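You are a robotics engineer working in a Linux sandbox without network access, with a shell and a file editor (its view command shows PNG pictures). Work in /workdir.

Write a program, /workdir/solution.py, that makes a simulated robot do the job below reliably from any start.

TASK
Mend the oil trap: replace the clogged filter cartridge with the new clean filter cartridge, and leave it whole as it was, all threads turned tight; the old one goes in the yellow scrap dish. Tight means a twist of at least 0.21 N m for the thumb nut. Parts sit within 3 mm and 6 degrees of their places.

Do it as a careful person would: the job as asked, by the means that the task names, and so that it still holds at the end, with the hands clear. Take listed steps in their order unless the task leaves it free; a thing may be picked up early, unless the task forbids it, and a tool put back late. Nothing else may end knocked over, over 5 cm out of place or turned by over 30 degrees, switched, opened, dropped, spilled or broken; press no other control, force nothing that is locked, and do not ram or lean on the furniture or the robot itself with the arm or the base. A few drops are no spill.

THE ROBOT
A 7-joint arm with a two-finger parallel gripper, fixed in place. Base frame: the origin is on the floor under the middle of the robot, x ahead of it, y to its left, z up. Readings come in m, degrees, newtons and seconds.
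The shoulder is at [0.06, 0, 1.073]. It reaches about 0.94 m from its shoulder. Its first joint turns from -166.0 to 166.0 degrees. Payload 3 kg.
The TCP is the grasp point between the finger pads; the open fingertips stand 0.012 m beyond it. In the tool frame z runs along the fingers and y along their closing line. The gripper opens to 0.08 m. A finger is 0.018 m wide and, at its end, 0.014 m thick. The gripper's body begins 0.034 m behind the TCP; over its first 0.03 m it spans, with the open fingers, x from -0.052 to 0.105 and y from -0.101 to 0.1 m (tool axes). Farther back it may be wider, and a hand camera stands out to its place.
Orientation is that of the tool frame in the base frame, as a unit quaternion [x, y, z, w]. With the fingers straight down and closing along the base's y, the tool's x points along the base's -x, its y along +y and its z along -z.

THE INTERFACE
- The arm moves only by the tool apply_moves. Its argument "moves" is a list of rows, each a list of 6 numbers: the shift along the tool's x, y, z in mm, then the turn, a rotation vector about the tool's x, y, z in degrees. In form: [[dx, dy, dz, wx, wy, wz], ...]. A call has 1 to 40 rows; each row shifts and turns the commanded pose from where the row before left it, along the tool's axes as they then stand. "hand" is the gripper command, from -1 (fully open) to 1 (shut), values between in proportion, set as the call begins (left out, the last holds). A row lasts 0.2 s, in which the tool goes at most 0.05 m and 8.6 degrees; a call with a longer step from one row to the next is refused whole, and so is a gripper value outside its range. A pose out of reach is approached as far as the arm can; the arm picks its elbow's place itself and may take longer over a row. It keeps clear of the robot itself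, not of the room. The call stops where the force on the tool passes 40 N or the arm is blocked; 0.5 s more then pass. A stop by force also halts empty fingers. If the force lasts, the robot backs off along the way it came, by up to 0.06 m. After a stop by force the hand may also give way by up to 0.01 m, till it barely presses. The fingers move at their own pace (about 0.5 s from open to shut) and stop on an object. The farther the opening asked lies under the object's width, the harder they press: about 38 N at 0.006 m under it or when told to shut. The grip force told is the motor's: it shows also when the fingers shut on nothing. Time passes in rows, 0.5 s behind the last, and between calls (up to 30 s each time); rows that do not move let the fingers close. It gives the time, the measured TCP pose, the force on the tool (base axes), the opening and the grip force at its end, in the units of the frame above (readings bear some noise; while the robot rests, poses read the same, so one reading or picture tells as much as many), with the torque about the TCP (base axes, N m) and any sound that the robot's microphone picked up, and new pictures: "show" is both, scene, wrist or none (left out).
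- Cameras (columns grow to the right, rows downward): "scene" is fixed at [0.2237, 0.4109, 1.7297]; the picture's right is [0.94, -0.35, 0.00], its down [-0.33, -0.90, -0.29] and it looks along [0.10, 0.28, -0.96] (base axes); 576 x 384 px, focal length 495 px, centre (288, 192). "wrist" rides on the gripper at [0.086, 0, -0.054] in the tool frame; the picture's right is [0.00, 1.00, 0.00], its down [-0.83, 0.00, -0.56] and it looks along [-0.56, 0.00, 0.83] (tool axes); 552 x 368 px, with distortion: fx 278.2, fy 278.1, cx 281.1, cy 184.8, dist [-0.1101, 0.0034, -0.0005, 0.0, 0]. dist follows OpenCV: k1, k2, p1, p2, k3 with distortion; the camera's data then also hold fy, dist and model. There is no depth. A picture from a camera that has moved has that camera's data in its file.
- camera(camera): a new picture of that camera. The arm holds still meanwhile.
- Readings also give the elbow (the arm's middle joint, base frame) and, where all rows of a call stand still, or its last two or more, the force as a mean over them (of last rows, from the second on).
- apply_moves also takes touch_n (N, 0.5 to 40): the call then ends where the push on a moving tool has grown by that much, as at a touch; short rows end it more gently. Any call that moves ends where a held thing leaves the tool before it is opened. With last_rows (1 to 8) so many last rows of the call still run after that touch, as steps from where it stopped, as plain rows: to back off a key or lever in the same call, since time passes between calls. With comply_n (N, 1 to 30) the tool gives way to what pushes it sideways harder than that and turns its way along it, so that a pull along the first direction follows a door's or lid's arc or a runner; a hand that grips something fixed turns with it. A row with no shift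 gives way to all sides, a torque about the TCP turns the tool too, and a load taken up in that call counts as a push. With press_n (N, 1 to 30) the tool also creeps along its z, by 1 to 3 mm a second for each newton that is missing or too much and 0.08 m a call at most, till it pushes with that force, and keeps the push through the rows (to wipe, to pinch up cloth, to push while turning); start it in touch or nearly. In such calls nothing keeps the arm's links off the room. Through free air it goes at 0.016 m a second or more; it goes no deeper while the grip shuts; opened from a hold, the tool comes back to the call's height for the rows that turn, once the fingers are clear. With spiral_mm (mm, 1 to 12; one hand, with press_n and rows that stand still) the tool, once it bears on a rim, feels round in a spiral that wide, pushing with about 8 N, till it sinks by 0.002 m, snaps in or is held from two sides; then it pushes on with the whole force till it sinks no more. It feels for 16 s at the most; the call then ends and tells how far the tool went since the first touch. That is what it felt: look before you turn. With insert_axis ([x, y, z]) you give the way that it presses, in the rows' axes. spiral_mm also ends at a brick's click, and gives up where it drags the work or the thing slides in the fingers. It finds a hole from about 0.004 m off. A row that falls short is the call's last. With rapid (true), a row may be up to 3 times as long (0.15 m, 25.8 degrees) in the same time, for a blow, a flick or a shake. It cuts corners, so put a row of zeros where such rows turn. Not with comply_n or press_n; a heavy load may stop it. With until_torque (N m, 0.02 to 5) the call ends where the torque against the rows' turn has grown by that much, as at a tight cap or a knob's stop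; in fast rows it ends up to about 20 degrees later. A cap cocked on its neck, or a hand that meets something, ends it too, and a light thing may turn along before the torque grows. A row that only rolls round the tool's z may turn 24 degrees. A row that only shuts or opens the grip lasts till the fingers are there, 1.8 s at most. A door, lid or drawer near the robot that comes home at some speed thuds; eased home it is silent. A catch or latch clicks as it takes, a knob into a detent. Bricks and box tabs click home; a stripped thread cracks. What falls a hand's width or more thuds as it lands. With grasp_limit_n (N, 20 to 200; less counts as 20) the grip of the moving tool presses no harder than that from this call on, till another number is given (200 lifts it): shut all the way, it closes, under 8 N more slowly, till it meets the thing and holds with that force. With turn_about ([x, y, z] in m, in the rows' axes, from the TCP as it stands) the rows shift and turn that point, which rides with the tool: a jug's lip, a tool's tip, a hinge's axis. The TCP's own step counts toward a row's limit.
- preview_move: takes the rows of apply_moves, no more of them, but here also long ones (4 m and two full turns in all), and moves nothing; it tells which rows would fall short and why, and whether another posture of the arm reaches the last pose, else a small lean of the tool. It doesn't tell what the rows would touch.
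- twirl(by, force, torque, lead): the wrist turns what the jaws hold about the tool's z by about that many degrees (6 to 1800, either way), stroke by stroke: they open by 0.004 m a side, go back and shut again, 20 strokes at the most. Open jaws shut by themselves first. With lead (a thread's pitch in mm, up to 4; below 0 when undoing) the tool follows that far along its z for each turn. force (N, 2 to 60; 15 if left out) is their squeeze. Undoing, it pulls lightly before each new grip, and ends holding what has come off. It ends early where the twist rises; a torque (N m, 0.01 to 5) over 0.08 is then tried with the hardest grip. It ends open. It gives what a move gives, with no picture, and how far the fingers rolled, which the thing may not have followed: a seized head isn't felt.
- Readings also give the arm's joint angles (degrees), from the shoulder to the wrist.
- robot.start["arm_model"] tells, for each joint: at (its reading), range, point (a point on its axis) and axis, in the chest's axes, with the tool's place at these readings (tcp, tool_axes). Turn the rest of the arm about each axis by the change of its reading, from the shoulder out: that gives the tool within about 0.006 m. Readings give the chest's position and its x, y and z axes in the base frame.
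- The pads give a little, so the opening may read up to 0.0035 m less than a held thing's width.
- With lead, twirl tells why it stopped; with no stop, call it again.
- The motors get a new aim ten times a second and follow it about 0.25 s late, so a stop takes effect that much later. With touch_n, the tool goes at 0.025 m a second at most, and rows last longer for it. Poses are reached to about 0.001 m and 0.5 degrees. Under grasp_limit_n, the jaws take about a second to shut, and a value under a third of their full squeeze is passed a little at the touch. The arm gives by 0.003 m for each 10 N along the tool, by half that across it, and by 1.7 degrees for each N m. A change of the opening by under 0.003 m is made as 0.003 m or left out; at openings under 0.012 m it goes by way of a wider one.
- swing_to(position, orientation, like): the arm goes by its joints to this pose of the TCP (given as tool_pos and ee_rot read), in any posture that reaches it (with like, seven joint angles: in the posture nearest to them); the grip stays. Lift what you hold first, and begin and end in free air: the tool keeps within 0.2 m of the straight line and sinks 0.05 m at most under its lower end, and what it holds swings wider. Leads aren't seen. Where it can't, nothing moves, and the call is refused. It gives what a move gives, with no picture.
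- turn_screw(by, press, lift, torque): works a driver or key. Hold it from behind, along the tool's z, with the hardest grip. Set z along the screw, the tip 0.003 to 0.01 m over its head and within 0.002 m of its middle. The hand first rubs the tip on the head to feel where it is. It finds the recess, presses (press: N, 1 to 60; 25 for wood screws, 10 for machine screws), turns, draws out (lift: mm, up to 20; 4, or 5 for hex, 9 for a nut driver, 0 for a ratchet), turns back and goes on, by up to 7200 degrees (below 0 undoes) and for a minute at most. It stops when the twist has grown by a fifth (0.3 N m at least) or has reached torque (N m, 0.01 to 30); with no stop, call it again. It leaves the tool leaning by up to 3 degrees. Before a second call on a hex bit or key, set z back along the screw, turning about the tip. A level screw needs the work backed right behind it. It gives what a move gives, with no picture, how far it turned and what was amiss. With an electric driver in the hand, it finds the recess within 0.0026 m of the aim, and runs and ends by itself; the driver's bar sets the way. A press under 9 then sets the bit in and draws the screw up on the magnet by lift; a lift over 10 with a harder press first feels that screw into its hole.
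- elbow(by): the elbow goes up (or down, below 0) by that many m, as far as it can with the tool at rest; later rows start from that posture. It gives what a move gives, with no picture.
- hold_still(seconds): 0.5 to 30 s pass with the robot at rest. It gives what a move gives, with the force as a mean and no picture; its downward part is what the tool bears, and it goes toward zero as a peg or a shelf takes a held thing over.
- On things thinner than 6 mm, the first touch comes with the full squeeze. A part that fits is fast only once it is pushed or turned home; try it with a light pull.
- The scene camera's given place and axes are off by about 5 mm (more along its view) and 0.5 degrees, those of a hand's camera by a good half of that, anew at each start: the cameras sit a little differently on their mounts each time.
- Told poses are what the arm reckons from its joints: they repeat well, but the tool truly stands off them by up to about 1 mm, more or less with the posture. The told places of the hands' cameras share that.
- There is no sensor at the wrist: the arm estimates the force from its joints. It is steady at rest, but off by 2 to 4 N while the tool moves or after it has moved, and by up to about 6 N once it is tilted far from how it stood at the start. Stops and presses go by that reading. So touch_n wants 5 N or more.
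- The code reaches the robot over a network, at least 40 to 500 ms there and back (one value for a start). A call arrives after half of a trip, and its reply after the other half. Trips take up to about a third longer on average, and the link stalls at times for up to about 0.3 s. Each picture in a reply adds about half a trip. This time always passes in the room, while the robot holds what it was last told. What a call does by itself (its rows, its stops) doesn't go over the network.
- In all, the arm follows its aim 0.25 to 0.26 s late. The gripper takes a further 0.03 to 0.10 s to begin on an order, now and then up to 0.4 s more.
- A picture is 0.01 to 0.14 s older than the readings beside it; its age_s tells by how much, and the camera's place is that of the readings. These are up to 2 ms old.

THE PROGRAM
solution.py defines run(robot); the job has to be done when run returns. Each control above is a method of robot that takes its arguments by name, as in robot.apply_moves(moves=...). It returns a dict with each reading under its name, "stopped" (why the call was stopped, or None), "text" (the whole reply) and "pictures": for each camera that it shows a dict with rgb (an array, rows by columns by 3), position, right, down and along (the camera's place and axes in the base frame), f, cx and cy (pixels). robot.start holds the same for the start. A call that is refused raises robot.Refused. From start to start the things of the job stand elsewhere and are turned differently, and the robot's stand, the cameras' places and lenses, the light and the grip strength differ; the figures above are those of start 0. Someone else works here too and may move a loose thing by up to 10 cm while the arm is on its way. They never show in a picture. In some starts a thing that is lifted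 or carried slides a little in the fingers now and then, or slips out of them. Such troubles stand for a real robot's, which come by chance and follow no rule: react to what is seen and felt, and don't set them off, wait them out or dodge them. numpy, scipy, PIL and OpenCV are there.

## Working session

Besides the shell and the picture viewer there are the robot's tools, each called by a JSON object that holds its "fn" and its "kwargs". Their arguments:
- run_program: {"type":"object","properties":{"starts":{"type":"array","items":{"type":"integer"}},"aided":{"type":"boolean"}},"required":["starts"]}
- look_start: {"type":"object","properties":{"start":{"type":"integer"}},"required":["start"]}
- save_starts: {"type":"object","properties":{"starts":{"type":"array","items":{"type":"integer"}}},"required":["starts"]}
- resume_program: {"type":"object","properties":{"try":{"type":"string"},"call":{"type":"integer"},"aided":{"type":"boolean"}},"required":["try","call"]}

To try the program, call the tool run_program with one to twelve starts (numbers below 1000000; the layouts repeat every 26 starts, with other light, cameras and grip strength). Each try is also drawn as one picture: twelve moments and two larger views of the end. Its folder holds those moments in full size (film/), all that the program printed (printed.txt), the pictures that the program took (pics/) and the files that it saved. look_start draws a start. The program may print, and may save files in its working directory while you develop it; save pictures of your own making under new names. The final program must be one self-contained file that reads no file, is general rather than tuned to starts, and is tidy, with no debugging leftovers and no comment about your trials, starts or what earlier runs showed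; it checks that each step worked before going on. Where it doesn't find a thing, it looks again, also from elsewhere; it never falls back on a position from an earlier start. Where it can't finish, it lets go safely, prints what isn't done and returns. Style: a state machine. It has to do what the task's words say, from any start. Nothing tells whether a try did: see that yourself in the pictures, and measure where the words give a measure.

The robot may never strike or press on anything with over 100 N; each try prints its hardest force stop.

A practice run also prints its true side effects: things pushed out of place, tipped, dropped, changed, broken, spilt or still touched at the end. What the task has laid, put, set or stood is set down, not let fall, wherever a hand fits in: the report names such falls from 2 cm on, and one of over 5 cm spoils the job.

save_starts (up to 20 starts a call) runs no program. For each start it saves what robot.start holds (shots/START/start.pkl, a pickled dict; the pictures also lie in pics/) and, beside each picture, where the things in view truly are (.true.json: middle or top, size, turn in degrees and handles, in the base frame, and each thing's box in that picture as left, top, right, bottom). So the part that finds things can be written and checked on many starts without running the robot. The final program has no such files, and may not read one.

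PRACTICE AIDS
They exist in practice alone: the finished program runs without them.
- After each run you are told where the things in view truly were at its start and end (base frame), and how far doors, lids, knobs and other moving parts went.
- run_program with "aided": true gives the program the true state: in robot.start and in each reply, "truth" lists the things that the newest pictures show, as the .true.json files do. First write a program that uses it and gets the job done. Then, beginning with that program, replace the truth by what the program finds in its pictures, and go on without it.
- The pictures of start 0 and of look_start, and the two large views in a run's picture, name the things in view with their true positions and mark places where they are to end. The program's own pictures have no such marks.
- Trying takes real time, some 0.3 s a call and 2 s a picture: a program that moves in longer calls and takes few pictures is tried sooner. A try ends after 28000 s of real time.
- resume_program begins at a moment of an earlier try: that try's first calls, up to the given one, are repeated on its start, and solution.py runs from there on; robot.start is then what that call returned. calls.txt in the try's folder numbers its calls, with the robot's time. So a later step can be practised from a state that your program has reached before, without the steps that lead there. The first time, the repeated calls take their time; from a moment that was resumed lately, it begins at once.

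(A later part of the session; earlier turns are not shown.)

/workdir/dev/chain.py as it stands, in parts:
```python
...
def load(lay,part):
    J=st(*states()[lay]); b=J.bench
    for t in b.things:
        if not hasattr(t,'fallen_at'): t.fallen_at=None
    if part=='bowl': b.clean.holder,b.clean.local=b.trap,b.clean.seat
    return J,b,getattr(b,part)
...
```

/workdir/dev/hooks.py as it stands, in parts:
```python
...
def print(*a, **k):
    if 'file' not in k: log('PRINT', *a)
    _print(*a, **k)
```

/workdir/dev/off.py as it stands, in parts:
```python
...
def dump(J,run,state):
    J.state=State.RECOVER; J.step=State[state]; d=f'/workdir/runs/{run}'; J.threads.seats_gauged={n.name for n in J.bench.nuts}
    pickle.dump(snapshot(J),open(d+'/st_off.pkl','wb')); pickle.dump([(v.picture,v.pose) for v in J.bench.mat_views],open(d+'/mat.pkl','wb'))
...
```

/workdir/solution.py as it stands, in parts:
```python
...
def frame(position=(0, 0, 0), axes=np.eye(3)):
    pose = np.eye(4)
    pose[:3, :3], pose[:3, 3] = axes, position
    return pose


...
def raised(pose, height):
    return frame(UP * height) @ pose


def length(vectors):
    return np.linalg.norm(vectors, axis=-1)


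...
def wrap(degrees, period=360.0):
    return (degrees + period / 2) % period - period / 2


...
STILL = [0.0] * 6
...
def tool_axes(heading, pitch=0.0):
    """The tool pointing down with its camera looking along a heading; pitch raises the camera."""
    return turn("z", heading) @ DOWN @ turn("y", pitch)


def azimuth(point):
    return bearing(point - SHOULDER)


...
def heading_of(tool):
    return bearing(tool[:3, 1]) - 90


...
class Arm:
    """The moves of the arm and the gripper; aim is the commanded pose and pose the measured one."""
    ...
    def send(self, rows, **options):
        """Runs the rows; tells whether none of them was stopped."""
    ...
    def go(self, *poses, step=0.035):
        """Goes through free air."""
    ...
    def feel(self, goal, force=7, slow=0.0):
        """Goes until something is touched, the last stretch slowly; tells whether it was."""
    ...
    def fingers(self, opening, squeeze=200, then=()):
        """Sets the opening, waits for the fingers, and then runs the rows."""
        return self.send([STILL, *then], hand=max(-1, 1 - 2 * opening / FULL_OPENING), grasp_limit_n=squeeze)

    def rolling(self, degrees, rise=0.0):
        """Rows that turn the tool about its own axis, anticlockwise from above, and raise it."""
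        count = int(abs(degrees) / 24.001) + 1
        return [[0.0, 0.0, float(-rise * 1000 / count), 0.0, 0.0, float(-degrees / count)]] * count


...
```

{"fn": "run_program", "kwargs": {"starts": [512,513,514,515,516,517,518,519,520,521,522,523]}}

```text
start 512: the program ran to its end; ended at 808 s after 421 calls; force stops 0; side effects: none; picture: runs/079_start512/film.png
truly, at the start (base frame, m): oil trap base middle [0.241, 0.7, 0.787], turned -29.0 degrees; clean filter cartridge middle [0.485, 0.679, 0.753], turned -95.0 degrees; trap bowl middle [0.241, 0.7, 0.788], turned -29.0 degrees; clamp bar middle [0.241, 0.7, 0.827], turned -29.0 degrees; thumb nut middle [0.192, 0.728, 0.84], turned -29.0 degrees; thumb nut middle [0.29, 0.673, 0.84], turned -29.0 degrees; clogged filter cartridge middle [0.241, 0.7, 0.78], turned -29.0 degrees; yellow scrap dish top [0.069, 0.846, 0.732], turned -2.0 degrees
truly, at the end (base frame, m): oil trap base middle [0.241, 0.701, 0.787], turned -30.0 degrees; clean filter cartridge middle [0.241, 0.701, 0.78], turned -5.0 degrees; trap bowl middle [0.241, 0.701, 0.788], turned 40.0 degrees; clamp bar middle [0.241, 0.701, 0.827], turned -30.0 degrees; thumb nut middle [0.192, 0.728, 0.84], turned 59.0 degrees; thumb nut middle [0.289, 0.673, 0.84], turned -81.0 degrees; clogged filter cartridge middle [0.069, 0.829, 0.757], turned 105.0 degrees; yellow scrap dish top [0.069, 0.847, 0.732], turned -2.0 degrees; parts board middle [0.256, 0.76, 0.727], turned -2.0 degrees; scrap dish middle [0.069, 0.847, 0.74], turned -2.0 degrees
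Trying to stand the clean cartridge within reach: the fingers have missed the clean cartridge.
The oil trap is mended, and the clogged cartridge is in the scrap dish.

start 513: the program ran to its end; ended at 929 s after 414 calls; force stops 0; side effects: none; picture: runs/079_start513/film.png
truly, at the start (base frame, m): oil trap base middle [0.353, 0.68, 0.787], turned 37.0 degrees; clean filter cartridge middle [0.538, 0.717, 0.753], turned -4.0 degrees; trap bowl middle [0.353, 0.68, 0.788], turned 37.0 degrees; clamp bar middle [0.353, 0.68, 0.827], turned 37.0 degrees; thumb nut middle [0.309, 0.646, 0.84], turned 37.0 degrees; thumb nut middle [0.398, 0.713, 0.84], turned 37.0 degrees; clogged filter cartridge middle [0.353, 0.68, 0.78], turned 37.0 degrees; yellow scrap dish top [0.163, 0.798, 0.732], turned -4.0 degrees
truly, at the end (base frame, m): oil trap base middle [0.356, 0.679, 0.787], turned 39.0 degrees; clean filter cartridge middle [0.356, 0.679, 0.78], turned -73.0 degrees; trap bowl middle [0.357, 0.679, 0.788], turned 109.0 degrees; clamp bar middle [0.356, 0.679, 0.827], turned 38.0 degrees; thumb nut middle [0.312, 0.644, 0.84], turned 12.0 degrees; thumb nut middle [0.4, 0.714, 0.84], turned 23.0 degrees; clogged filter cartridge middle [0.163, 0.79, 0.757], turned 55.0 degrees; yellow scrap dish top [0.163, 0.799, 0.732], turned -4.0 degrees; parts board middle [0.346, 0.705, 0.727], turned -4.0 degrees; scrap dish middle [0.163, 0.799, 0.74], turned -4.0 degrees; oil trap leaflet middle [0.317, 1.002, 0.853], turned 4.0 degrees
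The oil trap is mended, and the clogged cartridge is in the scrap dish.

start 514: the program ran to its end; ended at 825 s after 447 calls; force stops 0; side effects: none; picture: runs/079_start514/film.png
truly, at the start (base frame, m): oil trap base middle [0.457, 0.666, 0.787], turned 14.0 degrees; clean filter cartridge middle [0.555, 0.537, 0.753], turned 138.0 degrees; trap bowl middle [0.457, 0.666, 0.788], turned 14.0 degrees; clamp bar middle [0.457, 0.666, 0.827], turned 14.0 degrees; thumb nut middle [0.403, 0.652, 0.84], turned 14.0 degrees; thumb nut middle [0.512, 0.679, 0.84], turned 14.0 degrees; clogged filter cartridge middle [0.457, 0.666, 0.78], turned 14.0 degrees; yellow scrap dish top [0.229, 0.599, 0.732], turned -146.0 degrees
truly, at the end (base frame, m): oil trap base middle [0.457, 0.665, 0.787], turned 14.0 degrees; clean filter cartridge middle [0.457, 0.665, 0.78], turned -160.0 degrees; trap bowl middle [0.457, 0.666, 0.788], turned 64.0 degrees; clamp bar middle [0.457, 0.666, 0.827], turned 14.0 degrees; thumb nut middle [0.403, 0.652, 0.84], turned -86.0 degrees; thumb nut middle [0.511, 0.679, 0.84], turned -101.0 degrees; clogged filter cartridge middle [0.23, 0.6, 0.757], turned 29.0 degrees; yellow scrap dish top [0.229, 0.599, 0.732], turned -146.0 degrees; parts board middle [0.31, 0.605, 0.727], turned 0.0 degrees; scrap dish middle [0.229, 0.599, 0.74], turned -146.0 degrees; yellow toner plug middle [0.634, 0.642, 0.726], turned -180.0 degrees; yellow toner plug middle [0.656, 0.702, 0.726], turned 180.0 degrees; purple toner plug middle [0.677, 0.642, 0.726], turned -180.0 degrees; purple toner plug middle [0.698, 0.702, 0.726], turned 180.0 degrees; red toner plug middle [0.719, 0.642, 0.726], turned -180.0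 degrees; oil trap leaflet middle [0.233, 0.936, 0.853], turned 17.0 degrees
Trying to fit the bowl: the fingers have missed the bowl.
The oil trap is mended, and the clogged cartridge is in the scrap dish.

start 515: the program ran to its end; ended at 793 s after 399 calls; force stops 0; side effects: none; picture: runs/079_start515/film.png
truly, at the start (base frame, m): oil trap base middle [0.403, 0.566, 0.787], turned 14.0 degrees; clean filter cartridge middle [0.279, 0.454, 0.753], turned 54.0 degrees; trap bowl middle [0.403, 0.566, 0.788], turned 14.0 degrees; clamp bar middle [0.403, 0.566, 0.827], turned 14.0 degrees; thumb nut middle [0.349, 0.552, 0.84], turned 14.0 degrees; thumb nut middle [0.457, 0.579, 0.84], turned 14.0 degrees; clogged filter cartridge middle [0.403, 0.566, 0.78], turned 14.0 degrees; yellow scrap dish top [0.145, 0.456, 0.732], turned -16.0 degrees; scrap dish middle [0.145, 0.456, 0.74], turned -16.0 degrees; purple face towel middle [-0.176, 0.6, 0.743], its own corners [[-0.254, 0.528, 0.728], [-0.097, 0.522, 0.739], [-0.105, 0.664, 0.753], [-0.232, 0.616, 0.763]], 29% lying open; white towel dish middle [-0.175, 0.6, 0.74], turned 0.0 degrees
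truly, at the end (base frame, m): oil trap base middle [0.403, 0.565, 0.787], turned 12.0 degrees; clean filter cartridge middle [0.403, 0.565, 0.78], turned -3.0 degrees; trap bowl middle [0.404, 0.564, 0.788], turned -78.0 degrees; clamp bar middle [0.403, 0.564, 0.827], turned 13.0 degrees; thumb nut middle [0.348, 0.553, 0.84], turned -91.0 degrees; thumb nut middle [0.458, 0.576, 0.84], turned -66.0 degrees; clogged filter cartridge middle [0.147, 0.459, 0.757], turned 34.0 degrees; yellow scrap dish top [0.145, 0.456, 0.732], turned -16.0 degrees; parts board middle [0.276, 0.502, 0.727], turned 4.0 degrees; scrap dish middle [0.145, 0.456, 0.74], turned -16.0 degrees; yellow toner plug middle [0.584, 0.542, 0.726], turned -180.0 degrees; yellow toner plug middle [0.605, 0.602, 0.726], turned -180.0 degrees; purple toner plug middle [0.627, 0.542, 0.726], turned -180.0 degrees; purple toner plug middle [0.648, 0.602, 0.726], turned -180.0 degrees; oil trap leaflet middle [0.149, 0.803, 0.853], turned 4.0 degrees; red toner plug middle [0.669, 0.542, 0.726], turned -180.0 degrees
The oil trap is mended, and the clogged cartridge is in the scrap dish.

start 516: the program ran to its end; ended at 836 s after 433 calls; force stops 0; side effects: none; picture: runs/079_start516/film.png
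truly, at the start (base frame, m): oil trap base middle [0.42, 0.641, 0.787], turned -5.0 degrees; clean filter cartridge middle [0.612, 0.679, 0.753], turned -132.0 degrees; trap bowl middle [0.42, 0.641, 0.788], turned -5.0 degrees; clamp bar middle [0.42, 0.641, 0.827], turned -5.0 degrees; thumb nut middle [0.364, 0.647, 0.84], turned -5.0 degrees; thumb nut middle [0.476, 0.636, 0.84], turned -5.0 degrees; clogged filter cartridge middle [0.42, 0.641, 0.78], turned -5.0 degrees; yellow scrap dish top [0.332, 0.759, 0.732], turned -90.0 degrees
truly, at the end (base frame, m): oil trap base middle [0.419, 0.642, 0.787], turned -8.0 degrees; clean filter cartridge middle [0.419, 0.641, 0.78], turned -93.0 degrees; trap bowl middle [0.42, 0.641, 0.788], turned 22.0 degrees; clamp bar middle [0.42, 0.642, 0.827], turned -9.0 degrees; thumb nut middle [0.364, 0.65, 0.841], turned 162.0 degrees; thumb nut middle [0.475, 0.633, 0.84], turned 96.0 degrees; clogged filter cartridge middle [0.333, 0.76, 0.757], turned -16.0 degrees; yellow scrap dish top [0.332, 0.759, 0.732], turned -90.0 degrees; parts board middle [0.435, 0.67, 0.727], turned 0.0 degrees; scrap dish middle [0.332, 0.759, 0.74], turned -90.0 degrees
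The oil trap is mended, and the clogged cartridge is in the scrap dish.

start 517: the program ran to its end; ended at 962 s after 417 calls; force stops 0; side effects: none; picture: runs/079_start517/film.png
truly, at the start (base frame, m): oil trap base middle [0.379, 0.703, 0.787], turned -3.0 degrees; clean filter cartridge middle [0.477, 0.559, 0.753], turned -130.0 degrees; trap bowl middle [0.379, 0.703, 0.788], turned -3.0 degrees; clamp bar middle [0.379, 0.703, 0.827], turned -3.0 degrees; thumb nut middle [0.323, 0.706, 0.84], turned -3.0 degrees; thumb nut middle [0.435, 0.7, 0.84], turned -3.0 degrees; clogged filter cartridge middle [0.379, 0.703, 0.78], turned -3.0 degrees; yellow scrap dish top [0.187, 0.7, 0.732], turned -1.0 degrees; scrap dish middle [0.187, 0.7, 0.74], turned -1.0 degrees; purple face towel middle [-0.076, 0.7, 0.743], its own corners [[-0.154, 0.628, 0.728], [0.003, 0.622, 0.739], [-0.005, 0.764, 0.753], [-0.132, 0.716, 0.763]], 29% lying open; white towel dish middle [-0.075, 0.7, 0.74], turned 0.0 degrees; parts board middle [0.375, 0.616, 0.727], turned -1.0 degrees
truly, at the end (base frame, m): oil trap base middle [0.382, 0.701, 0.787], turned -7.0 degrees; clean filter cartridge middle [0.382, 0.701, 0.78], turned -80.0 degrees; trap bowl middle [0.382, 0.701, 0.788], turned 34.0 degrees; clamp bar middle [0.382, 0.701, 0.827], turned -7.0 degrees; thumb nut middle [0.326, 0.707, 0.84], turned -167.0 degrees; thumb nut middle [0.437, 0.694, 0.84], turned -94.0 degrees; clogged filter cartridge middle [0.188, 0.701, 0.757], turned 11.0 degrees; yellow scrap dish top [0.187, 0.7, 0.732], turned -1.0 degrees; parts board middle [0.375, 0.617, 0.727], turned -1.0 degrees; scrap dish middle [0.187, 0.7, 0.74], turned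 -1.0 degrees; oil trap leaflet middle [0.284, 0.924, 0.853], turned -7.0 degrees; yellow toner plug middle [0.684, 0.642, 0.726], turned -180.0 degrees
The oil trap is mended, and the clogged cartridge is in the scrap dish.

start 518: the program ran to its end; ended at 764 s after 405 calls; force stops 0; side effects: none; picture: runs/079_start518/film.png
truly, at the start (base frame, m): oil trap base middle [0.243, 0.685, 0.787], turned -20.0 degrees; clean filter cartridge middle [0.44, 0.648, 0.753], turned 71.0 degrees; trap bowl middle [0.243, 0.685, 0.788], turned -20.0 degrees; clamp bar middle [0.243, 0.685, 0.827], turned -20.0 degrees; thumb nut middle [0.19, 0.703, 0.84], turned -20.0 degrees; thumb nut middle [0.295, 0.666, 0.84], turned -20.0 degrees; clogged filter cartridge middle [0.243, 0.685, 0.78], turned -20.0 degrees; yellow scrap dish top [0.047, 0.793, 0.732], turned 0.0 degrees
truly, at the end (base frame, m): oil trap base middle [0.241, 0.686, 0.787], turned -20.0 degrees; clean filter cartridge middle [0.241, 0.686, 0.78], turned 164.0 degrees; trap bowl middle [0.242, 0.686, 0.788], turned -120.0 degrees; clamp bar middle [0.242, 0.685, 0.827], turned -20.0 degrees; thumb nut middle [0.189, 0.705, 0.84], turned 172.0 degrees; thumb nut middle [0.294, 0.666, 0.84], turned -76.0 degrees; clogged filter cartridge middle [0.05, 0.795, 0.757], turned -4.0 degrees; yellow scrap dish top [0.048, 0.793, 0.732], turned 0.0 degrees; parts board middle [0.237, 0.712, 0.727], turned 0.0 degrees; scrap dish middle [0.048, 0.793, 0.74], turned 0.0 degrees
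The oil trap is mended, and the clogged cartridge is in the scrap dish.

start 519: the program ran to its end; ended at 879 s after 434 calls; force stops 0; side effects: none; picture: runs/079_start519/film.png
truly, at the start (base frame, m): oil trap base middle [0.261, 0.606, 0.787], turned 34.0 degrees; clean filter cartridge middle [0.489, 0.581, 0.753], turned -1.0 degrees; trap bowl middle [0.261, 0.606, 0.788], turned 34.0 degrees; clamp bar middle [0.261, 0.606, 0.827], turned 34.0 degrees; thumb nut middle [0.215, 0.575, 0.84], turned 34.0 degrees; thumb nut middle [0.308, 0.637, 0.84], turned 34.0 degrees; clogged filter cartridge middle [0.261, 0.606, 0.78], turned 34.0 degrees; yellow scrap dish top [0.061, 0.729, 0.732], turned 1.0 degrees
truly, at the end (base frame, m): oil trap base middle [0.265, 0.606, 0.787], turned 33.0 degrees; clean filter cartridge middle [0.265, 0.606, 0.78], turned 74.0 degrees; trap bowl middle [0.265, 0.606, 0.788], turned 94.0 degrees; clamp bar middle [0.264, 0.606, 0.827], turned 33.0 degrees; thumb nut middle [0.218, 0.575, 0.84], turned -115.0 degrees; thumb nut middle [0.312, 0.636, 0.84], turned -105.0 degrees; clogged filter cartridge middle [0.062, 0.729, 0.757], turned 54.0 degrees; yellow scrap dish top [0.061, 0.73, 0.732], turned 1.0 degrees; parts board middle [0.252, 0.652, 0.727], turned 1.0 degrees; scrap dish middle [0.061, 0.73, 0.74], turned 1.0 degrees
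Trying to screw on the thumb nuts: the arm did not get where it was sent (stopped in row 5: the held thing left the tool; the commanded pose is now the measured one).
The oil trap is mended, and the clogged cartridge is in the scrap dish.

start 520: the program ran to its end; ended at 831 s after 438 calls; force stops 0; side effects: none; picture: runs/079_start520/film.png
truly, at the start (base frame, m): oil trap base middle [0.326, 0.672, 0.787], turned 18.0 degrees; clean filter cartridge middle [0.593, 0.614, 0.739], turned 86.0 degrees; trap bowl middle [0.326, 0.672, 0.788], turned 18.0 degrees; clamp bar middle [0.326, 0.672, 0.827], turned 18.0 degrees; thumb nut middle [0.273, 0.654, 0.84], turned 18.0 degrees; thumb nut middle [0.379, 0.689, 0.84], turned 18.0 degrees; clogged filter cartridge middle [0.326, 0.672, 0.78], turned 18.0 degrees; yellow scrap dish top [0.12, 0.785, 0.732], turned 0.0 degrees
truly, at the end (base frame, m): oil trap base middle [0.328, 0.669, 0.787], turned 14.0 degrees; clean filter cartridge middle [0.328, 0.669, 0.78], turned -5.0 degrees; trap bowl middle [0.328, 0.67, 0.788], turned 54.0 degrees; clamp bar middle [0.328, 0.669, 0.827], turned 14.0 degrees; thumb nut middle [0.274, 0.655, 0.84], turned -143.0 degrees; thumb nut middle [0.382, 0.683, 0.84], turned 22.0 degrees; clogged filter cartridge middle [0.119, 0.784, 0.757], turned 35.0 degrees; yellow scrap dish top [0.12, 0.785, 0.732], turned 0.0 degrees; parts board middle [0.31, 0.705, 0.727], turned 0.0 degrees; scrap dish middle [0.12, 0.785, 0.74], turned 0.0 degrees
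The oil trap is mended, and the clogged cartridge is in the scrap dish.

start 521: the program ran to its end; ended at 932 s after 429 calls; force stops 0; side effects: none; picture: runs/079_start521/film.png
truly, at the start (base frame, m): oil trap base middle [0.685, 0.271, 0.787], turned -97.0 degrees; clean filter cartridge middle [0.577, 0.132, 0.753], turned 123.0 degrees; trap bowl middle [0.685, 0.271, 0.788], turned -97.0 degrees; clamp bar middle [0.685, 0.271, 0.827], turned -97.0 degrees; thumb nut middle [0.692, 0.326, 0.84], turned -97.0 degrees; thumb nut middle [0.678, 0.215, 0.84], turned -97.0 degrees; clogged filter cartridge middle [0.685, 0.271, 0.78], turned -97.0 degrees; yellow scrap dish top [0.683, 0.445, 0.732], turned -88.0 degrees; parts board middle [0.608, 0.253, 0.727], turned -88.0 degrees; scrap dish middle [0.683, 0.445, 0.74], turned -88.0 degrees
truly, at the end (base frame, m): oil trap base middle [0.685, 0.27, 0.787], turned -98.0 degrees; clean filter cartridge middle [0.684, 0.271, 0.78], turned 171.0 degrees; trap bowl middle [0.685, 0.27, 0.788], turned -47.0 degrees; clamp bar middle [0.685, 0.271, 0.827], turned -99.0 degrees; thumb nut middle [0.693, 0.326, 0.84], turned 127.0 degrees; thumb nut middle [0.676, 0.215, 0.84], turned 5.0 degrees; clogged filter cartridge middle [0.685, 0.444, 0.757], turned -86.0 degrees; yellow scrap dish top [0.684, 0.446, 0.732], turned -88.0 degrees; parts board middle [0.609, 0.254, 0.727], turned -88.0 degrees; scrap dish middle [0.684, 0.446, 0.74], turned -88.0 degrees; oil trap leaflet middle [0.913, 0.213, 0.853], turned -86.0 degrees; yellow toner plug middle [0.642, -0.084, 0.726], turned 90.0 degrees
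The oil trap is mended, and the clogged cartridge is in the scrap dish.

start 522: the program ran to its end; ended at 877 s after 441 calls; force stops 0; side effects: none; picture: runs/079_start522/film.png
truly, at the start (base frame, m): oil trap base middle [0.321, 0.636, 0.787], turned -12.0 degrees; clean filter cartridge middle [0.506, 0.746, 0.753], turned 67.0 degrees; trap bowl middle [0.321, 0.636, 0.788], turned -12.0 degrees; clamp bar middle [0.321, 0.636, 0.827], turned -12.0 degrees; thumb nut middle [0.267, 0.648, 0.84], turned -12.0 degrees; thumb nut middle [0.376, 0.625, 0.84], turned -12.0 degrees; clogged filter cartridge middle [0.321, 0.636, 0.78], turned -12.0 degrees; yellow scrap dish top [0.179, 0.787, 0.732], turned 0.0 degrees
truly, at the end (base frame, m): oil trap base middle [0.321, 0.635, 0.787], turned -14.0 degrees; clean filter cartridge middle [0.321, 0.635, 0.78], turned 119.0 degrees; trap bowl middle [0.322, 0.636, 0.788], turned 57.0 degrees; clamp bar middle [0.321, 0.635, 0.827], turned -14.0 degrees; thumb nut middle [0.267, 0.648, 0.84], turned -75.0 degrees; thumb nut middle [0.376, 0.622, 0.84], turned -33.0 degrees; clogged filter cartridge middle [0.179, 0.787, 0.757], turned 10.0 degrees; yellow scrap dish top [0.179, 0.787, 0.732], turned 0.0 degrees; parts board middle [0.37, 0.707, 0.727], turned 0.0 degrees; scrap dish middle [0.179, 0.787, 0.74], turned 0.0 degrees
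Trying to fit the clean cartridge: the arm did not get where it was sent (stopped in row 4: the held thing left the tool; the commanded pose is now the measured one).
The oil trap is mended, and the clogged cartridge is in the scrap dish.

start 523: the program ran to its end; ended at 955 s after 421 calls; force stops 0; side effects: none; picture: runs/079_start523/film.png
truly, at the start (base frame, m): oil trap base middle [0.285, 0.557, 0.787], turned -1.0 degrees; clean filter cartridge middle [0.468, 0.573, 0.753], turned 62.0 degrees; trap bowl middle [0.285, 0.557, 0.788], turned -1.0 degrees; clamp bar middle [0.285, 0.557, 0.827], turned -1.0 degrees; thumb nut middle [0.229, 0.558, 0.84], turned -1.0 degrees; thumb nut middle [0.341, 0.556, 0.84], turned -1.0 degrees; clogged filter cartridge middle [0.285, 0.557, 0.78], turned -1.0 degrees; yellow scrap dish top [0.18, 0.689, 0.732], turned 2.0 degrees; parts board middle [0.372, 0.615, 0.727], turned 2.0 degrees; scrap dish middle [0.18, 0.689, 0.74], turned 2.0 degrees
truly, at the end (base frame, m): oil trap base middle [0.285, 0.555, 0.787], turned -2.0 degrees; clean filter cartridge middle [0.285, 0.555, 0.78], turned 104.0 degrees; trap bowl middle [0.285, 0.556, 0.788], turned 18.0 degrees; clamp bar middle [0.284, 0.555, 0.827], turned -2.0 degrees; thumb nut middle [0.229, 0.557, 0.84], turned -38.0 degrees; thumb nut middle [0.341, 0.554, 0.84], turned -101.0 degrees; clogged filter cartridge middle [0.18, 0.69, 0.757], turned 13.0 degrees; yellow scrap dish top [0.18, 0.689, 0.732], turned 2.0 degrees; parts board middle [0.372, 0.615, 0.727], turned 2.0 degrees; scrap dish middle [0.18, 0.689, 0.74], turned 2.0 degrees
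The oil trap is mended, and the clogged cartridge is in the scrap dish.
```

```bash
cd /workdir && ls runs/079_start516; grep -n twirl runs/079_start516/calls.txt | cut -c1-400; grep -n twirl runs/079_start515/calls.txt | cut -c1-400; grep -h -A3 "twirl" runs/070_start312/log.txt | cut -c1-420 | head -20; grep -h -o "0\.84[0-9]*\]" runs/0[5-7]*/log.txt | sort | uniq -c
```

```text
calls.txt
film
film.png
pics
printed.txt
solution.py
385:385 729.8 s twirl
398:398 763.1 s twirl
411:411 793.6 s twirl
424:424 827.6 s twirl
350:350 688.9 s twirl
363:363 724.5 s twirl
376:376 754.7 s twirl
389:389 781.1 s twirl
      1 0.841]
      3 0.843]
      4 0.848]
     47 0.84]
```

View /workdir/runs/079_start516/film.png

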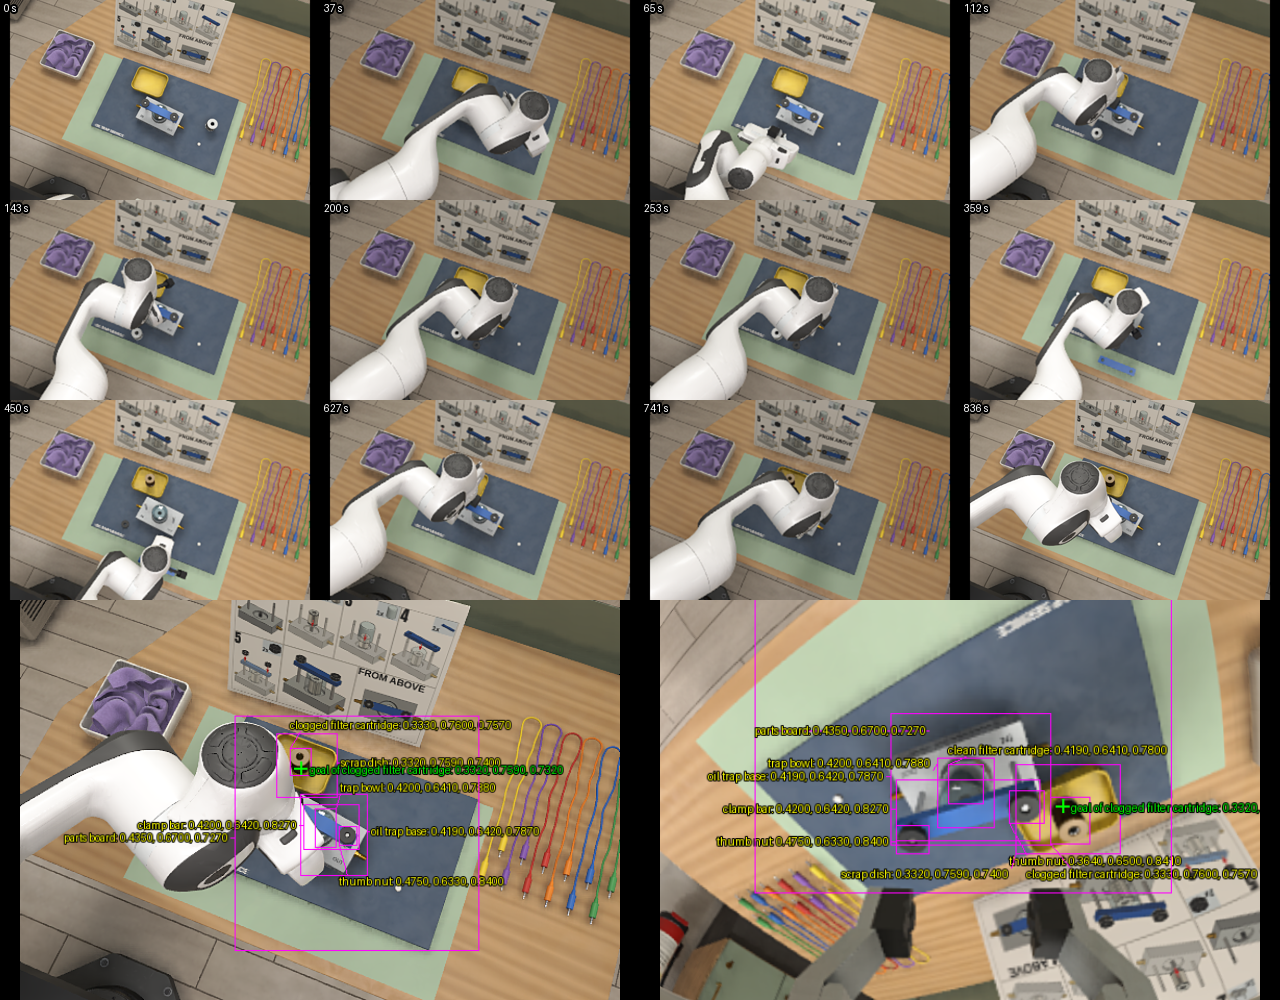

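```bash
cd /workdir && cat > dev/probe.py <<'E'


def run(robot):
    arm = Arm(robot)
    def truth():
        T = robot.camera(camera="wrist")["truth"]
        return [t for t in T if t["name"] == "thumb nut"], [t for t in T if "base" in t["name"] or "bar" in t["name"]]
    nuts, _ = truth()
    for nut in nuts:
        c = np.array(nut["centre"])
        tool = frame((c[0], c[1], c[2] + 0.007), tool_axes(azimuth(c) + 100))
        arm.fingers(0.042)
        arm.go(raised(tool, 0.06))
        arm.feel(tool, 11)
        arm.fingers(0)
        arm.send([STILL] * 3)
        m0 = arm.reading["moment"][2]
        out = []
        for i in range(14):
            ns, base = truth()
            me = min(ns, key=lambda t: length(np.array(t["centre"]) - c))
            out.append("%.2f/%s/%s" % (arm.reading["moment"][2] - m0, me["yaw"], base[0]["yaw"] if base else None))
            arm.send(arm.rolling(-0.7 if i < 8 else -3) + [STILL] * 2)
        print(c, "width", arm.width, "torque/nut yaw/base yaw:", " ".join(out))
        arm.fingers(0.042)
        arm.aim = arm.pose
        arm.go(raised(tool, 0.06))
E
cat /tmp/solution_079.py dev/probe.py > solution.py
```

```text
(no output)
```

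{"fn": "resume_program", "kwargs": {"try": "079_start516", "call": 433, "aided": true}}

```text
start 516: the program ran to its end; ended at 900 s after 71 calls; force stops 0; side effects: none; picture: runs/080_start516/film.png
truly, at the start (base frame, m): oil trap base middle [0.42, 0.641, 0.787], turned -5.0 degrees; clean filter cartridge middle [0.612, 0.679, 0.753], turned -132.0 degrees; trap bowl middle [0.42, 0.641, 0.788], turned -5.0 degrees; clamp bar middle [0.42, 0.641, 0.827], turned -5.0 degrees; thumb nut middle [0.364, 0.647, 0.84], turned -5.0 degrees; thumb nut middle [0.476, 0.636, 0.84], turned -5.0 degrees; clogged filter cartridge middle [0.42, 0.641, 0.78], turned -5.0 degrees; yellow scrap dish top [0.332, 0.759, 0.732], turned -90.0 degrees
truly, at the end (base frame, m): oil trap base middle [0.419, 0.641, 0.787], turned -9.0 degrees; clean filter cartridge middle [0.419, 0.641, 0.78], turned -93.0 degrees; trap bowl middle [0.42, 0.641, 0.788], turned 21.0 degrees; clamp bar middle [0.42, 0.642, 0.827], turned -9.0 degrees; thumb nut middle [0.364, 0.65, 0.841], turned 157.0 degrees; thumb nut middle [0.475, 0.633, 0.84], turned 95.0 degrees; clogged filter cartridge middle [0.333, 0.761, 0.757], turned -16.0 degrees; yellow scrap dish top [0.332, 0.759, 0.732], turned -90.0 degrees; parts board middle [0.435, 0.67, 0.727], turned 0.0 degrees; scrap dish middle [0.332, 0.759, 0.74], turned -90.0 degrees; yellow toner plug middle [0.734, 0.692, 0.726], turned -180.0 degrees; yellow toner plug middle [0.756, 0.752, 0.726], turned 180.0 degrees; purple toner plug middle [0.777, 0.692, 0.726], turned -180.0 degrees; oil trap leaflet middle [0.328, 0.973, 0.853], turned 3.0 degrees; purple toner plug middle [0.798, 0.752, 0.726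], turned 180.0 degrees; red toner plug middle [0.819, 0.692, 0.726], turned -180.0 degrees
[0.364 0.65  0.841] width 0.0272 torque/nut yaw/base yaw: 0.00/162.0/-8.0 0.19/162.0/-8.0 0.17/161.0/-8.0 0.22/161.0/-8.0 0.21/160.0/-8.0 0.24/160.0/-8.0 0.24/160.0/-8.0 0.27/159.0/-9.0 0.27/159.0/-9.0 0.21/158.0/-9.0 0.18/158.0/-9.0 0.08/158.0/-9.0 0.10/157.0/-9.0 -0.04/157.0/-9.0
[0.475 0.633 0.84 ] width 0.028 torque/nut yaw/base yaw: 0.00/96.0/-9.0 0.30/96.0/-9.0 0.37/96.0/-9.0 0.41/96.0/-9.0 0.42/96.0/-9.0 0.29/96.0/-9.0 0.23/96.0/-9.0 0.30/96.0/-9.0 0.33/96.0/-9.0 0.12/96.0/-9.0 0.15/95.0/-9.0 0.01/95.0/-9.0 0.04/95.0/-9.0 0.04/95.0/-9.0
```

```bash
cd /workdir && cat > dev/probe.py <<'E'


def run(robot):
    import pickle
    arm = Arm(robot)
    def truth():
        T = robot.camera(camera="wrist")["truth"]
        return [t for t in T if t["name"] == "thumb nut"], [t for t in T if "base" in t["name"]]
    nuts, _ = truth()
    print(nuts[0], [k for k in robot.start])
    for nut in nuts:
        c = np.array(nut["centre"])
        tool = frame((c[0], c[1], c[2] + 0.007), tool_axes(azimuth(c) + 40))
        arm.fingers(0.042)
        arm.go(raised(tool, 0.06))
        arm.feel(tool, 11)
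        def note():
            ns, base = truth()
            me = min(ns, key=lambda t: length(np.array(t["centre"]) - c))
            out.append("%.1f:%.2f/%d" % (heading_of(arm.pose), arm.reading["moment"][2], wrap(me["yaw"] - base[0]["yaw"] - y0)))
        ns, base = truth()
        y0 = min(ns, key=lambda t: length(np.array(t["centre"]) - c))["yaw"] - base[0]["yaw"]
        for name, opening, steps in (("air+", 0.042, [5] * 4), ("air-", 0.042, [-5] * 4), ("undo", 0, [1] * 3 + [3] * 9 + [10] * 5), ("do", 0, [-10] * 4 + [-3] * 20)):
            out = []
            arm.fingers(opening)
            for step in steps:
                arm.send(arm.rolling(step) + [STILL] * 2)
                note()
            print(name, "width", arm.width, " ".join(out))
        arm.fingers(0.042)
        arm.aim = arm.pose
        arm.go(raised(tool, 0.06))
E
cat /tmp/solution_079.py dev/probe.py > solution.py; python3 - <<'E'
import glob,pickle
n=0
for d in sorted(glob.glob('/workdir/runs/06[3-5]*/raw.pk'))[:4]:
    f=open(d,'rb')
    while True:
        try: r=pickle.load(f)
        except Exception: break
        if r[1]=='twirl': print(d.split('/')[-2],r[0],r[2],[l for l in r[-1]['text'].split('\n') if not l.startswith(('time','tool','ee_','wrist_f','joint','elbow','chest','grip','moment','width'))])
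E
```

```text
063_start360 359 {'by': 180, 'lead': 1.25, 'torque': 0.3, 'force': 15} ['mean force: [-1.88, 0.16, 0.06]', 'fingers rolled: 76.0', 'strokes: 2', 'stopped: the twist at the wrist rose to the torque asked for']
063_start360 372 {'by': 180, 'lead': 1.25, 'torque': 0.3, 'force': 15} ['mean force: [-3.06, 1.01, -1.14]', 'fingers rolled: 150.0', 'strokes: 3', 'stopped: the twist at the wrist rose to the torque asked for']
063_start360 385 {'by': 180, 'lead': 1.25, 'torque': 0.45, 'force': 15} ['mean force: [-2.78, 1.51, -1.85]', 'fingers rolled: 180.0', 'strokes: 3']
063_start360 398 {'by': 180, 'lead': 1.25, 'torque': 0.45, 'force': 15} ['mean force: [-1.54, 1.06, -0.97]', 'fingers rolled: 180.0', 'strokes: 2']
063_start361 353 {'by': 180, 'lead': 1.25, 'torque': 0.3, 'force': 15} ['mean force: [-0.48, -1.2, -0.19]', 'fingers rolled: 180.0', 'strokes: 2']
063_start361 366 {'by': 180, 'lead': 1.25, 'torque': 0.3, 'force': 15} ['mean force: [0.29, -1.09, 0.03]', 'fingers rolled: 2.0', 'strokes: 2', 'stopped: the twist at the wrist rose to the torque asked for']
063_start361 379 {'by': 180, 'lead': 1.25, 'torque': 0.3, 'force': 15} ['mean force: [-0.41, -1.11, -0.67]', 'fingers rolled: 180.0', 'strokes: 2']
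063_start361 392 {'by': 180, 'lead': 1.25, 'torque': 0.3, 'force': 15} ['mean force: [-0.09, -1.34, 0.32]', 'fingers rolled: 77.0', 'strokes: 2', 'stopped: the twist at the wrist rose to the torque asked for']
063_start361 405 {'by': 180, 'lead': 1.25, 'torque': 0.45, 'force': 15} ['mean force: [0.91, -0.41, 0.17]', 'fingers rolled: 180.0', 'strokes: 2']
063_start361 418 {'by': 180, 'lead': 1.25, 'torque': 0.45, 'force': 15} ['mean force: [0.38, -1.27, -0.65]', 'fingers rolled: 180.0', 'strokes: 2']
063_start362 361 {'by': 180, 'lead': 1.25, 'torque': 0.3, 'force': 15} ['mean force: [-0.31, 2.04, 1.16]', 'fingers rolled: 21.0', 'strokes: 2', 'stopped: the twist at the wrist rose to the torque asked for']
063_start362 374 {'by': 180, 'lead': 1.25, 'torque': 0.3, 'force': 15} ['mean force: [0.61, 1.0, 0.42]', 'fingers rolled: 180.0', 'strokes: 2']
063_start362 387 {'by': 180, 'lead': 1.25, 'torque': 0.3, 'force': 15} ['mean force: [0.73, 1.12, 0.67]', 'fingers rolled: 1.0', 'strokes: 2', 'stopped: the twist at the wrist rose to the torque asked for']
063_start362 400 {'by': 180, 'lead': 1.25, 'torque': 0.45, 'force': 15} ['mean force: [-0.1, 1.77, 0.61]', 'fingers rolled: 180.0', 'strokes: 2']
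063_start362 414 {'by': 180, 'lead': 1.25, 'torque': 0.45, 'force': 15} ['mean force: [-0.62, 1.9, -0.12]', 'fingers rolled: 180.0', 'strokes: 3']
063_start363 355 {'by': 180, 'lead': 1.25, 'torque': 0.3, 'force': 15} ['mean force: [0.26, -1.74, -0.97]', 'fingers rolled: 100.0', 'strokes: 3', 'stopped: the twist at the wrist rose to the torque asked for']
063_start363 368 {'by': 180, 'lead': 1.25, 'torque': 0.3, 'force': 15} ['mean force: [-0.34, -1.55, -0.69]', 'fingers rolled: 120.0', 'strokes: 4', 'stopped: the twist at the wrist rose to the torque asked for']
063_start363 381 {'by': 180, 'lead': 1.25, 'torque': 0.45, 'force': 15} ['mean force: [-0.82, -0.67, -0.87]', 'fingers rolled: 180.0', 'strokes: 2']
063_start363 394 {'by': 180, 'lead': 1.25, 'torque': 0.45, 'force': 15} ['mean force: [0.09, -1.08, -0.95]', 'fingers rolled: 180.0', 'strokes: 2']
```

{"fn": "resume_program", "kwargs": {"try": "079_start516", "call": 433, "aided": true}}

```text
start 516: the program ran to its end; ended at 1006 s after 218 calls; force stops 0; side effects: none; picture: runs/081_start516/film.png
truly, at the start (base frame, m): oil trap base middle [0.42, 0.641, 0.787], turned -5.0 degrees; clean filter cartridge middle [0.612, 0.679, 0.753], turned -132.0 degrees; trap bowl middle [0.42, 0.641, 0.788], turned -5.0 degrees; clamp bar middle [0.42, 0.641, 0.827], turned -5.0 degrees; thumb nut middle [0.364, 0.647, 0.84], turned -5.0 degrees; thumb nut middle [0.476, 0.636, 0.84], turned -5.0 degrees; clogged filter cartridge middle [0.42, 0.641, 0.78], turned -5.0 degrees; yellow scrap dish top [0.332, 0.759, 0.732], turned -90.0 degrees
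truly, at the end (base frame, m): oil trap base middle [0.463, 0.635, 0.787], turned -19.0 degrees; clean filter cartridge middle [0.463, 0.635, 0.78], turned -103.0 degrees; trap bowl middle [0.464, 0.634, 0.788], turned 11.0 degrees; clamp bar middle [0.464, 0.635, 0.827], turned -19.0 degrees; thumb nut middle [0.41, 0.653, 0.841], turned 146.0 degrees; thumb nut middle [0.516, 0.617, 0.84], turned 89.0 degrees; clogged filter cartridge middle [0.333, 0.76, 0.757], turned -16.0 degrees; parts board middle [0.435, 0.67, 0.727], turned 0.0 degrees; scrap dish middle [0.332, 0.759, 0.74], turned -90.0 degrees; yellow toner plug middle [0.734, 0.692, 0.726], turned -180.0 degrees; yellow toner plug middle [0.756, 0.752, 0.726], turned 180.0 degrees; purple toner plug middle [0.777, 0.692, 0.726], turned -180.0 degrees; oil trap leaflet middle [0.328, 0.973, 0.853], turned 3.0 degrees; purple toner plug middle [0.798, 0.752, 0.726], turned 180.0 degrees; red toner plug middle [0.819, 0.692, 0.726], turned -180.0 degrees; yellow toner lead middle [0.744, 0.893, 0.722]
{'name': 'thumb nut', 'centre': [0.364, 0.65, 0.841], 'size': [0.029, 0.029, 0.015], 'yaw': 162.0, 'tilt': 0, 'foot_top_z': [0.833, 0.849]} ['stopped', 'text', 'time_s', 'tool_pos', 'ee_rot', 'wrist_force', 'moment', 'width', 'grip_force', 'joint angles', 'elbow', 'chest position', 'chest axes', 'taken', 'truth', 'pictures', 'arm_model']
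air+ width 0.0433 -250.2:-0.09/0 -245.5:0.01/0 -240.4:-0.04/0 -235.4:0.02/0
air- width 0.0433 -240.3:0.02/0 -245.3:-0.07/0 -250.0:-0.05/0 -255.1:0.02/0
undo width 0.0276 -254.3:-0.14/1 -253.5:-0.17/2 -252.6:-0.16/3 -249.6:-0.28/6 -246.4:-0.24/9 -243.5:-0.28/11 -240.4:-0.24/15 -237.5:-0.20/17 -234.4:-0.23/21 -231.4:-0.23/24 -228.4:-0.21/27 -225.5:-0.17/29 -215.5:-0.11/39 -205.3:-0.17/49 -195.2:-0.05/59 -185.4:-0.02/69 -175.6:-0.07/79
do width 0.0265 -185.2:-0.07/79 -195.1:0.06/70 -205.0:0.07/60 -215.0:0.06/50 -217.7:0.05/48 -220.9:0.02/45 -223.9:0.07/42 -226.7:0.12/39 -229.7:0.16/36 -232.8:0.12/33 -235.8:0.08/30 -238.7:0.08/27 -241.7:0.12/24 -244.7:0.13/21 -247.7:0.12/18 -250.5:0.17/15 -253.8:0.23/13 -256.6:0.23/10 -259.5:0.25/8 -262.8:0.18/4 -265.5:0.29/2 -268.4:0.35/0 88.4:0.28/-2 85.4:0.32/-5
air+ width 0.0424 -258.2:-0.05/0 -253.2:-0.07/0 -248.2:-0.10/0 -243.3:-0.12/0
air- width 0.0424 -248.1:-0.02/0 -253.2:-0.09/0 -258.1:-0.10/0 -263.1:-0.07/0
undo width 0.0279 -262.7:-0.08/0 -261.6:-0.13/0 -260.6:-0.15/0 -257.3:0.12/0 -254.4:-0.16/0 -251.0:-0.13/0 -248.0:0.35/0 -245.4:-0.25/0 -242.7:-0.32/1 -240.4:-0.47/1 -237.2:-0.46/1 -233.7:-0.21/1 -224.0:-0.33/1 -213.8:-0.53/2 -203.7:-0.32/1 -193.6:-0.27/2 -183.7:-0.39/1
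do width 0.0 -192.6:0.12/1 -202.7:0.21/2 -212.8:-0.04/2 -223.0:0.00/2 -225.5:0.02/2 -228.7:0.03/2 -231.7:0.01/2 -234.5:-0.05/1 -237.7:0.00/1 -240.8:0.03/2 -243.9:0.12/2 -246.7:0.23/2 -249.6:0.16/2 -252.8:0.08/2 -255.8:0.09/2 -258.7:-0.01/2 -261.8:-0.05/2 -264.7:-0.04/2 -267.7:-0.05/2 89.1:-0.08/2 86.3:-0.09/2 83.1:-0.16/2 80.0:-0.17/2 77.2:-0.19/2
```

```bash
cd /workdir && cat > dev/probe.py <<'E'


def run(robot):
    import pickle
    arm = Arm(robot)
    T = robot.camera(camera="scene")["truth"]
    base = np.array([t for t in T if "base" in t["name"]][0]["centre"])
    arm.fingers(0.042)
    arm.go(frame((*base[:2], 0.93), tool_axes(azimuth(base))))
    nuts = [t for t in robot.camera(camera="wrist")["truth"] if t["name"] == "thumb nut"]
    LOG = []
    def state(c):
        T = arm.reading["truth"]
        me = min([t for t in T if t["name"] == "thumb nut"], key=lambda t: length(np.array(t["centre"]) - c))
        return me, [t for t in T if "base" in t["name"]][0], [t for t in T if "bar" in t["name"]][0]
    def work(k, name, steps, roll):
        c = np.array(state(np.array(nuts[k]["centre"]))[0]["centre"])
        tool = frame((c[0], c[1], c[2] + 0.007), tool_axes(azimuth(c) + roll))
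        arm.fingers(0.042)
        arm.go(raised(tool, 0.04))
        arm.feel(tool, 11)
        arm.fingers(0)
        arm.aim = arm.pose
        for step in [0.01] + steps:
            arm.send(arm.rolling(step) + [STILL] * 2)
            LOG.append((k, name, step, arm.reading["moment"][2], arm.width, *state(c)))
        arm.fingers(0.042)
        arm.send([STILL] * 6)
        LOG.append((k, name + " zero", 0, arm.reading["moment"][2], arm.width, *state(c)))
        arm.aim = arm.pose
        arm.go(raised(arm.pose, 0.04))
        pickle.dump(LOG, open("probe.pkl", "wb"))
    work(0, "undo", [4] * 20, 0)
    work(0, "do", [-4] * 20, 80)
    work(1, "undo", [4] * 20 + [10] * 16, -75)
    work(1, "undo2", [10] * 24, -75)
    work(0, "undo, other loose", [4] * 20 + [10] * 16, -75)
    work(0, "undo2", [10] * 24, -75)
E
cat > dev/probe_show.py <<'E'
import pickle,sys,itertools
L=pickle.load(open(f'/workdir/runs/{sys.argv[1]}/probe.pkl','rb'))
acc={};last={};zs={}
for (k,name),rows in itertools.groupby(L,lambda r:r[:2]):
    out=[]
    for _,_,step,m,w,me,base,bar in rows:
        y=me['yaw']-base['yaw']; acc[k]=acc.get(k,0)+((y-last.get(k,y)+180)%360-180); last[k]=y
        z=(me['foot_top_z'][0],me['centre'][2],me['foot_top_z'][1],*bar['foot_top_z'])
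        out.append('%d:%.2f'%(acc[k],m)+(str(z) if z!=zs.get(k) else '')); zs[k]=z
    print(k,name,' '.join(out))
E
cat /tmp/solution_079.py dev/probe.py > solution.py
```

```text
(no output)
```

{"fn": "resume_program", "kwargs": {"try": "079_start516", "call": 433, "aided": true}}

```text
start 516: the program ran to its end; ended at 1133 s after 219 calls; force stops 0; side effects: none; picture: runs/082_start516/film.png
truly, at the start (base frame, m): oil trap base middle [0.42, 0.641, 0.787], turned -5.0 degrees; clean filter cartridge middle [0.612, 0.679, 0.753], turned -132.0 degrees; trap bowl middle [0.42, 0.641, 0.788], turned -5.0 degrees; clamp bar middle [0.42, 0.641, 0.827], turned -5.0 degrees; thumb nut middle [0.364, 0.647, 0.84], turned -5.0 degrees; thumb nut middle [0.476, 0.636, 0.84], turned -5.0 degrees; clogged filter cartridge middle [0.42, 0.641, 0.78], turned -5.0 degrees; yellow scrap dish top [0.332, 0.759, 0.732], turned -90.0 degrees
truly, at the end (base frame, m): oil trap base middle [0.556, 0.563, 0.787], turned 150.0 degrees; clean filter cartridge middle [0.556, 0.563, 0.78], turned 65.0 degrees; trap bowl middle [0.556, 0.564, 0.788], turned -180.0 degrees; clamp bar middle [0.555, 0.563, 0.827], turned 150.0 degrees; thumb nut middle [0.604, 0.535, 0.841], turned -58.0 degrees; thumb nut middle [0.508, 0.591, 0.84], turned -92.0 degrees; clogged filter cartridge middle [0.333, 0.761, 0.757], turned -16.0 degrees; yellow scrap dish top [0.333, 0.759, 0.732], turned -90.0 degrees; parts board middle [0.435, 0.671, 0.727], turned 0.0 degrees; scrap dish middle [0.333, 0.759, 0.74], turned -90.0 degrees; yellow toner plug middle [0.734, 0.692, 0.726], turned -180.0 degrees; purple toner plug middle [0.777, 0.692, 0.726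], turned -180.0 degrees; yellow toner plug middle [0.756, 0.752, 0.726], turned 180.0 degrees; red toner plug middle [0.819, 0.692, 0.726], turned -180.0 degrees; purple toner plug middle [0.798, 0.752, 0.726], turned 180.0 degrees; orange toner plug middle [0.862, 0.692, 0.726], turned -180.0 degrees
```

{"fn": "run_program", "kwargs": {"starts": [516], "aided": true}}

```text
start 516: the program ran to its end; ended at 291 s after 214 calls; force stops 0; side effects: none; picture: runs/083_start516/film.png
truly, at the start (base frame, m): oil trap base middle [0.42, 0.641, 0.787], turned -5.0 degrees; clean filter cartridge middle [0.612, 0.679, 0.753], turned -132.0 degrees; trap bowl middle [0.42, 0.641, 0.788], turned -5.0 degrees; clamp bar middle [0.42, 0.641, 0.827], turned -5.0 degrees; thumb nut middle [0.364, 0.647, 0.84], turned -5.0 degrees; thumb nut middle [0.476, 0.636, 0.84], turned -5.0 degrees; clogged filter cartridge middle [0.42, 0.641, 0.78], turned -5.0 degrees; yellow scrap dish top [0.332, 0.759, 0.732], turned -90.0 degrees
truly, at the end (base frame, m): oil trap base middle [0.42, 0.642, 0.787], turned -6.0 degrees; clean filter cartridge middle [0.612, 0.68, 0.753], turned -132.0 degrees; trap bowl middle [0.42, 0.642, 0.788], turned -5.0 degrees; clamp bar middle [0.42, 0.642, 0.827], turned -5.0 degrees; thumb nut middle [0.364, 0.647, 0.842], turned 118.0 degrees; thumb nut middle [0.475, 0.636, 0.842], turned 111.0 degrees; clogged filter cartridge middle [0.42, 0.642, 0.78], turned -6.0 degrees; yellow scrap dish top [0.332, 0.759, 0.732], turned -90.0 degrees; parts board middle [0.434, 0.671, 0.727], turned 0.0 degrees; scrap dish middle [0.332, 0.759, 0.74], turned -90.0 degrees; oil trap leaflet middle [0.328, 0.973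, 0.853], turned 3.0 degrees; yellow toner plug middle [0.734, 0.692, 0.726], turned -180.0 degrees; purple face towel middle [-0.026, 0.75, 0.743], its own corners [[-0.104, 0.678, 0.728], [0.053, 0.672, 0.739], [0.045, 0.814, 0.753], [-0.082, 0.766, 0.763]], 29% lying open; white towel dish middle [-0.025, 0.75, 0.74], turned 0.0 degrees; yellow toner plug middle [0.756, 0.752, 0.726], turned 180.0 degrees; purple toner plug middle [0.777, 0.692, 0.726], turned -180.0 degrees
```

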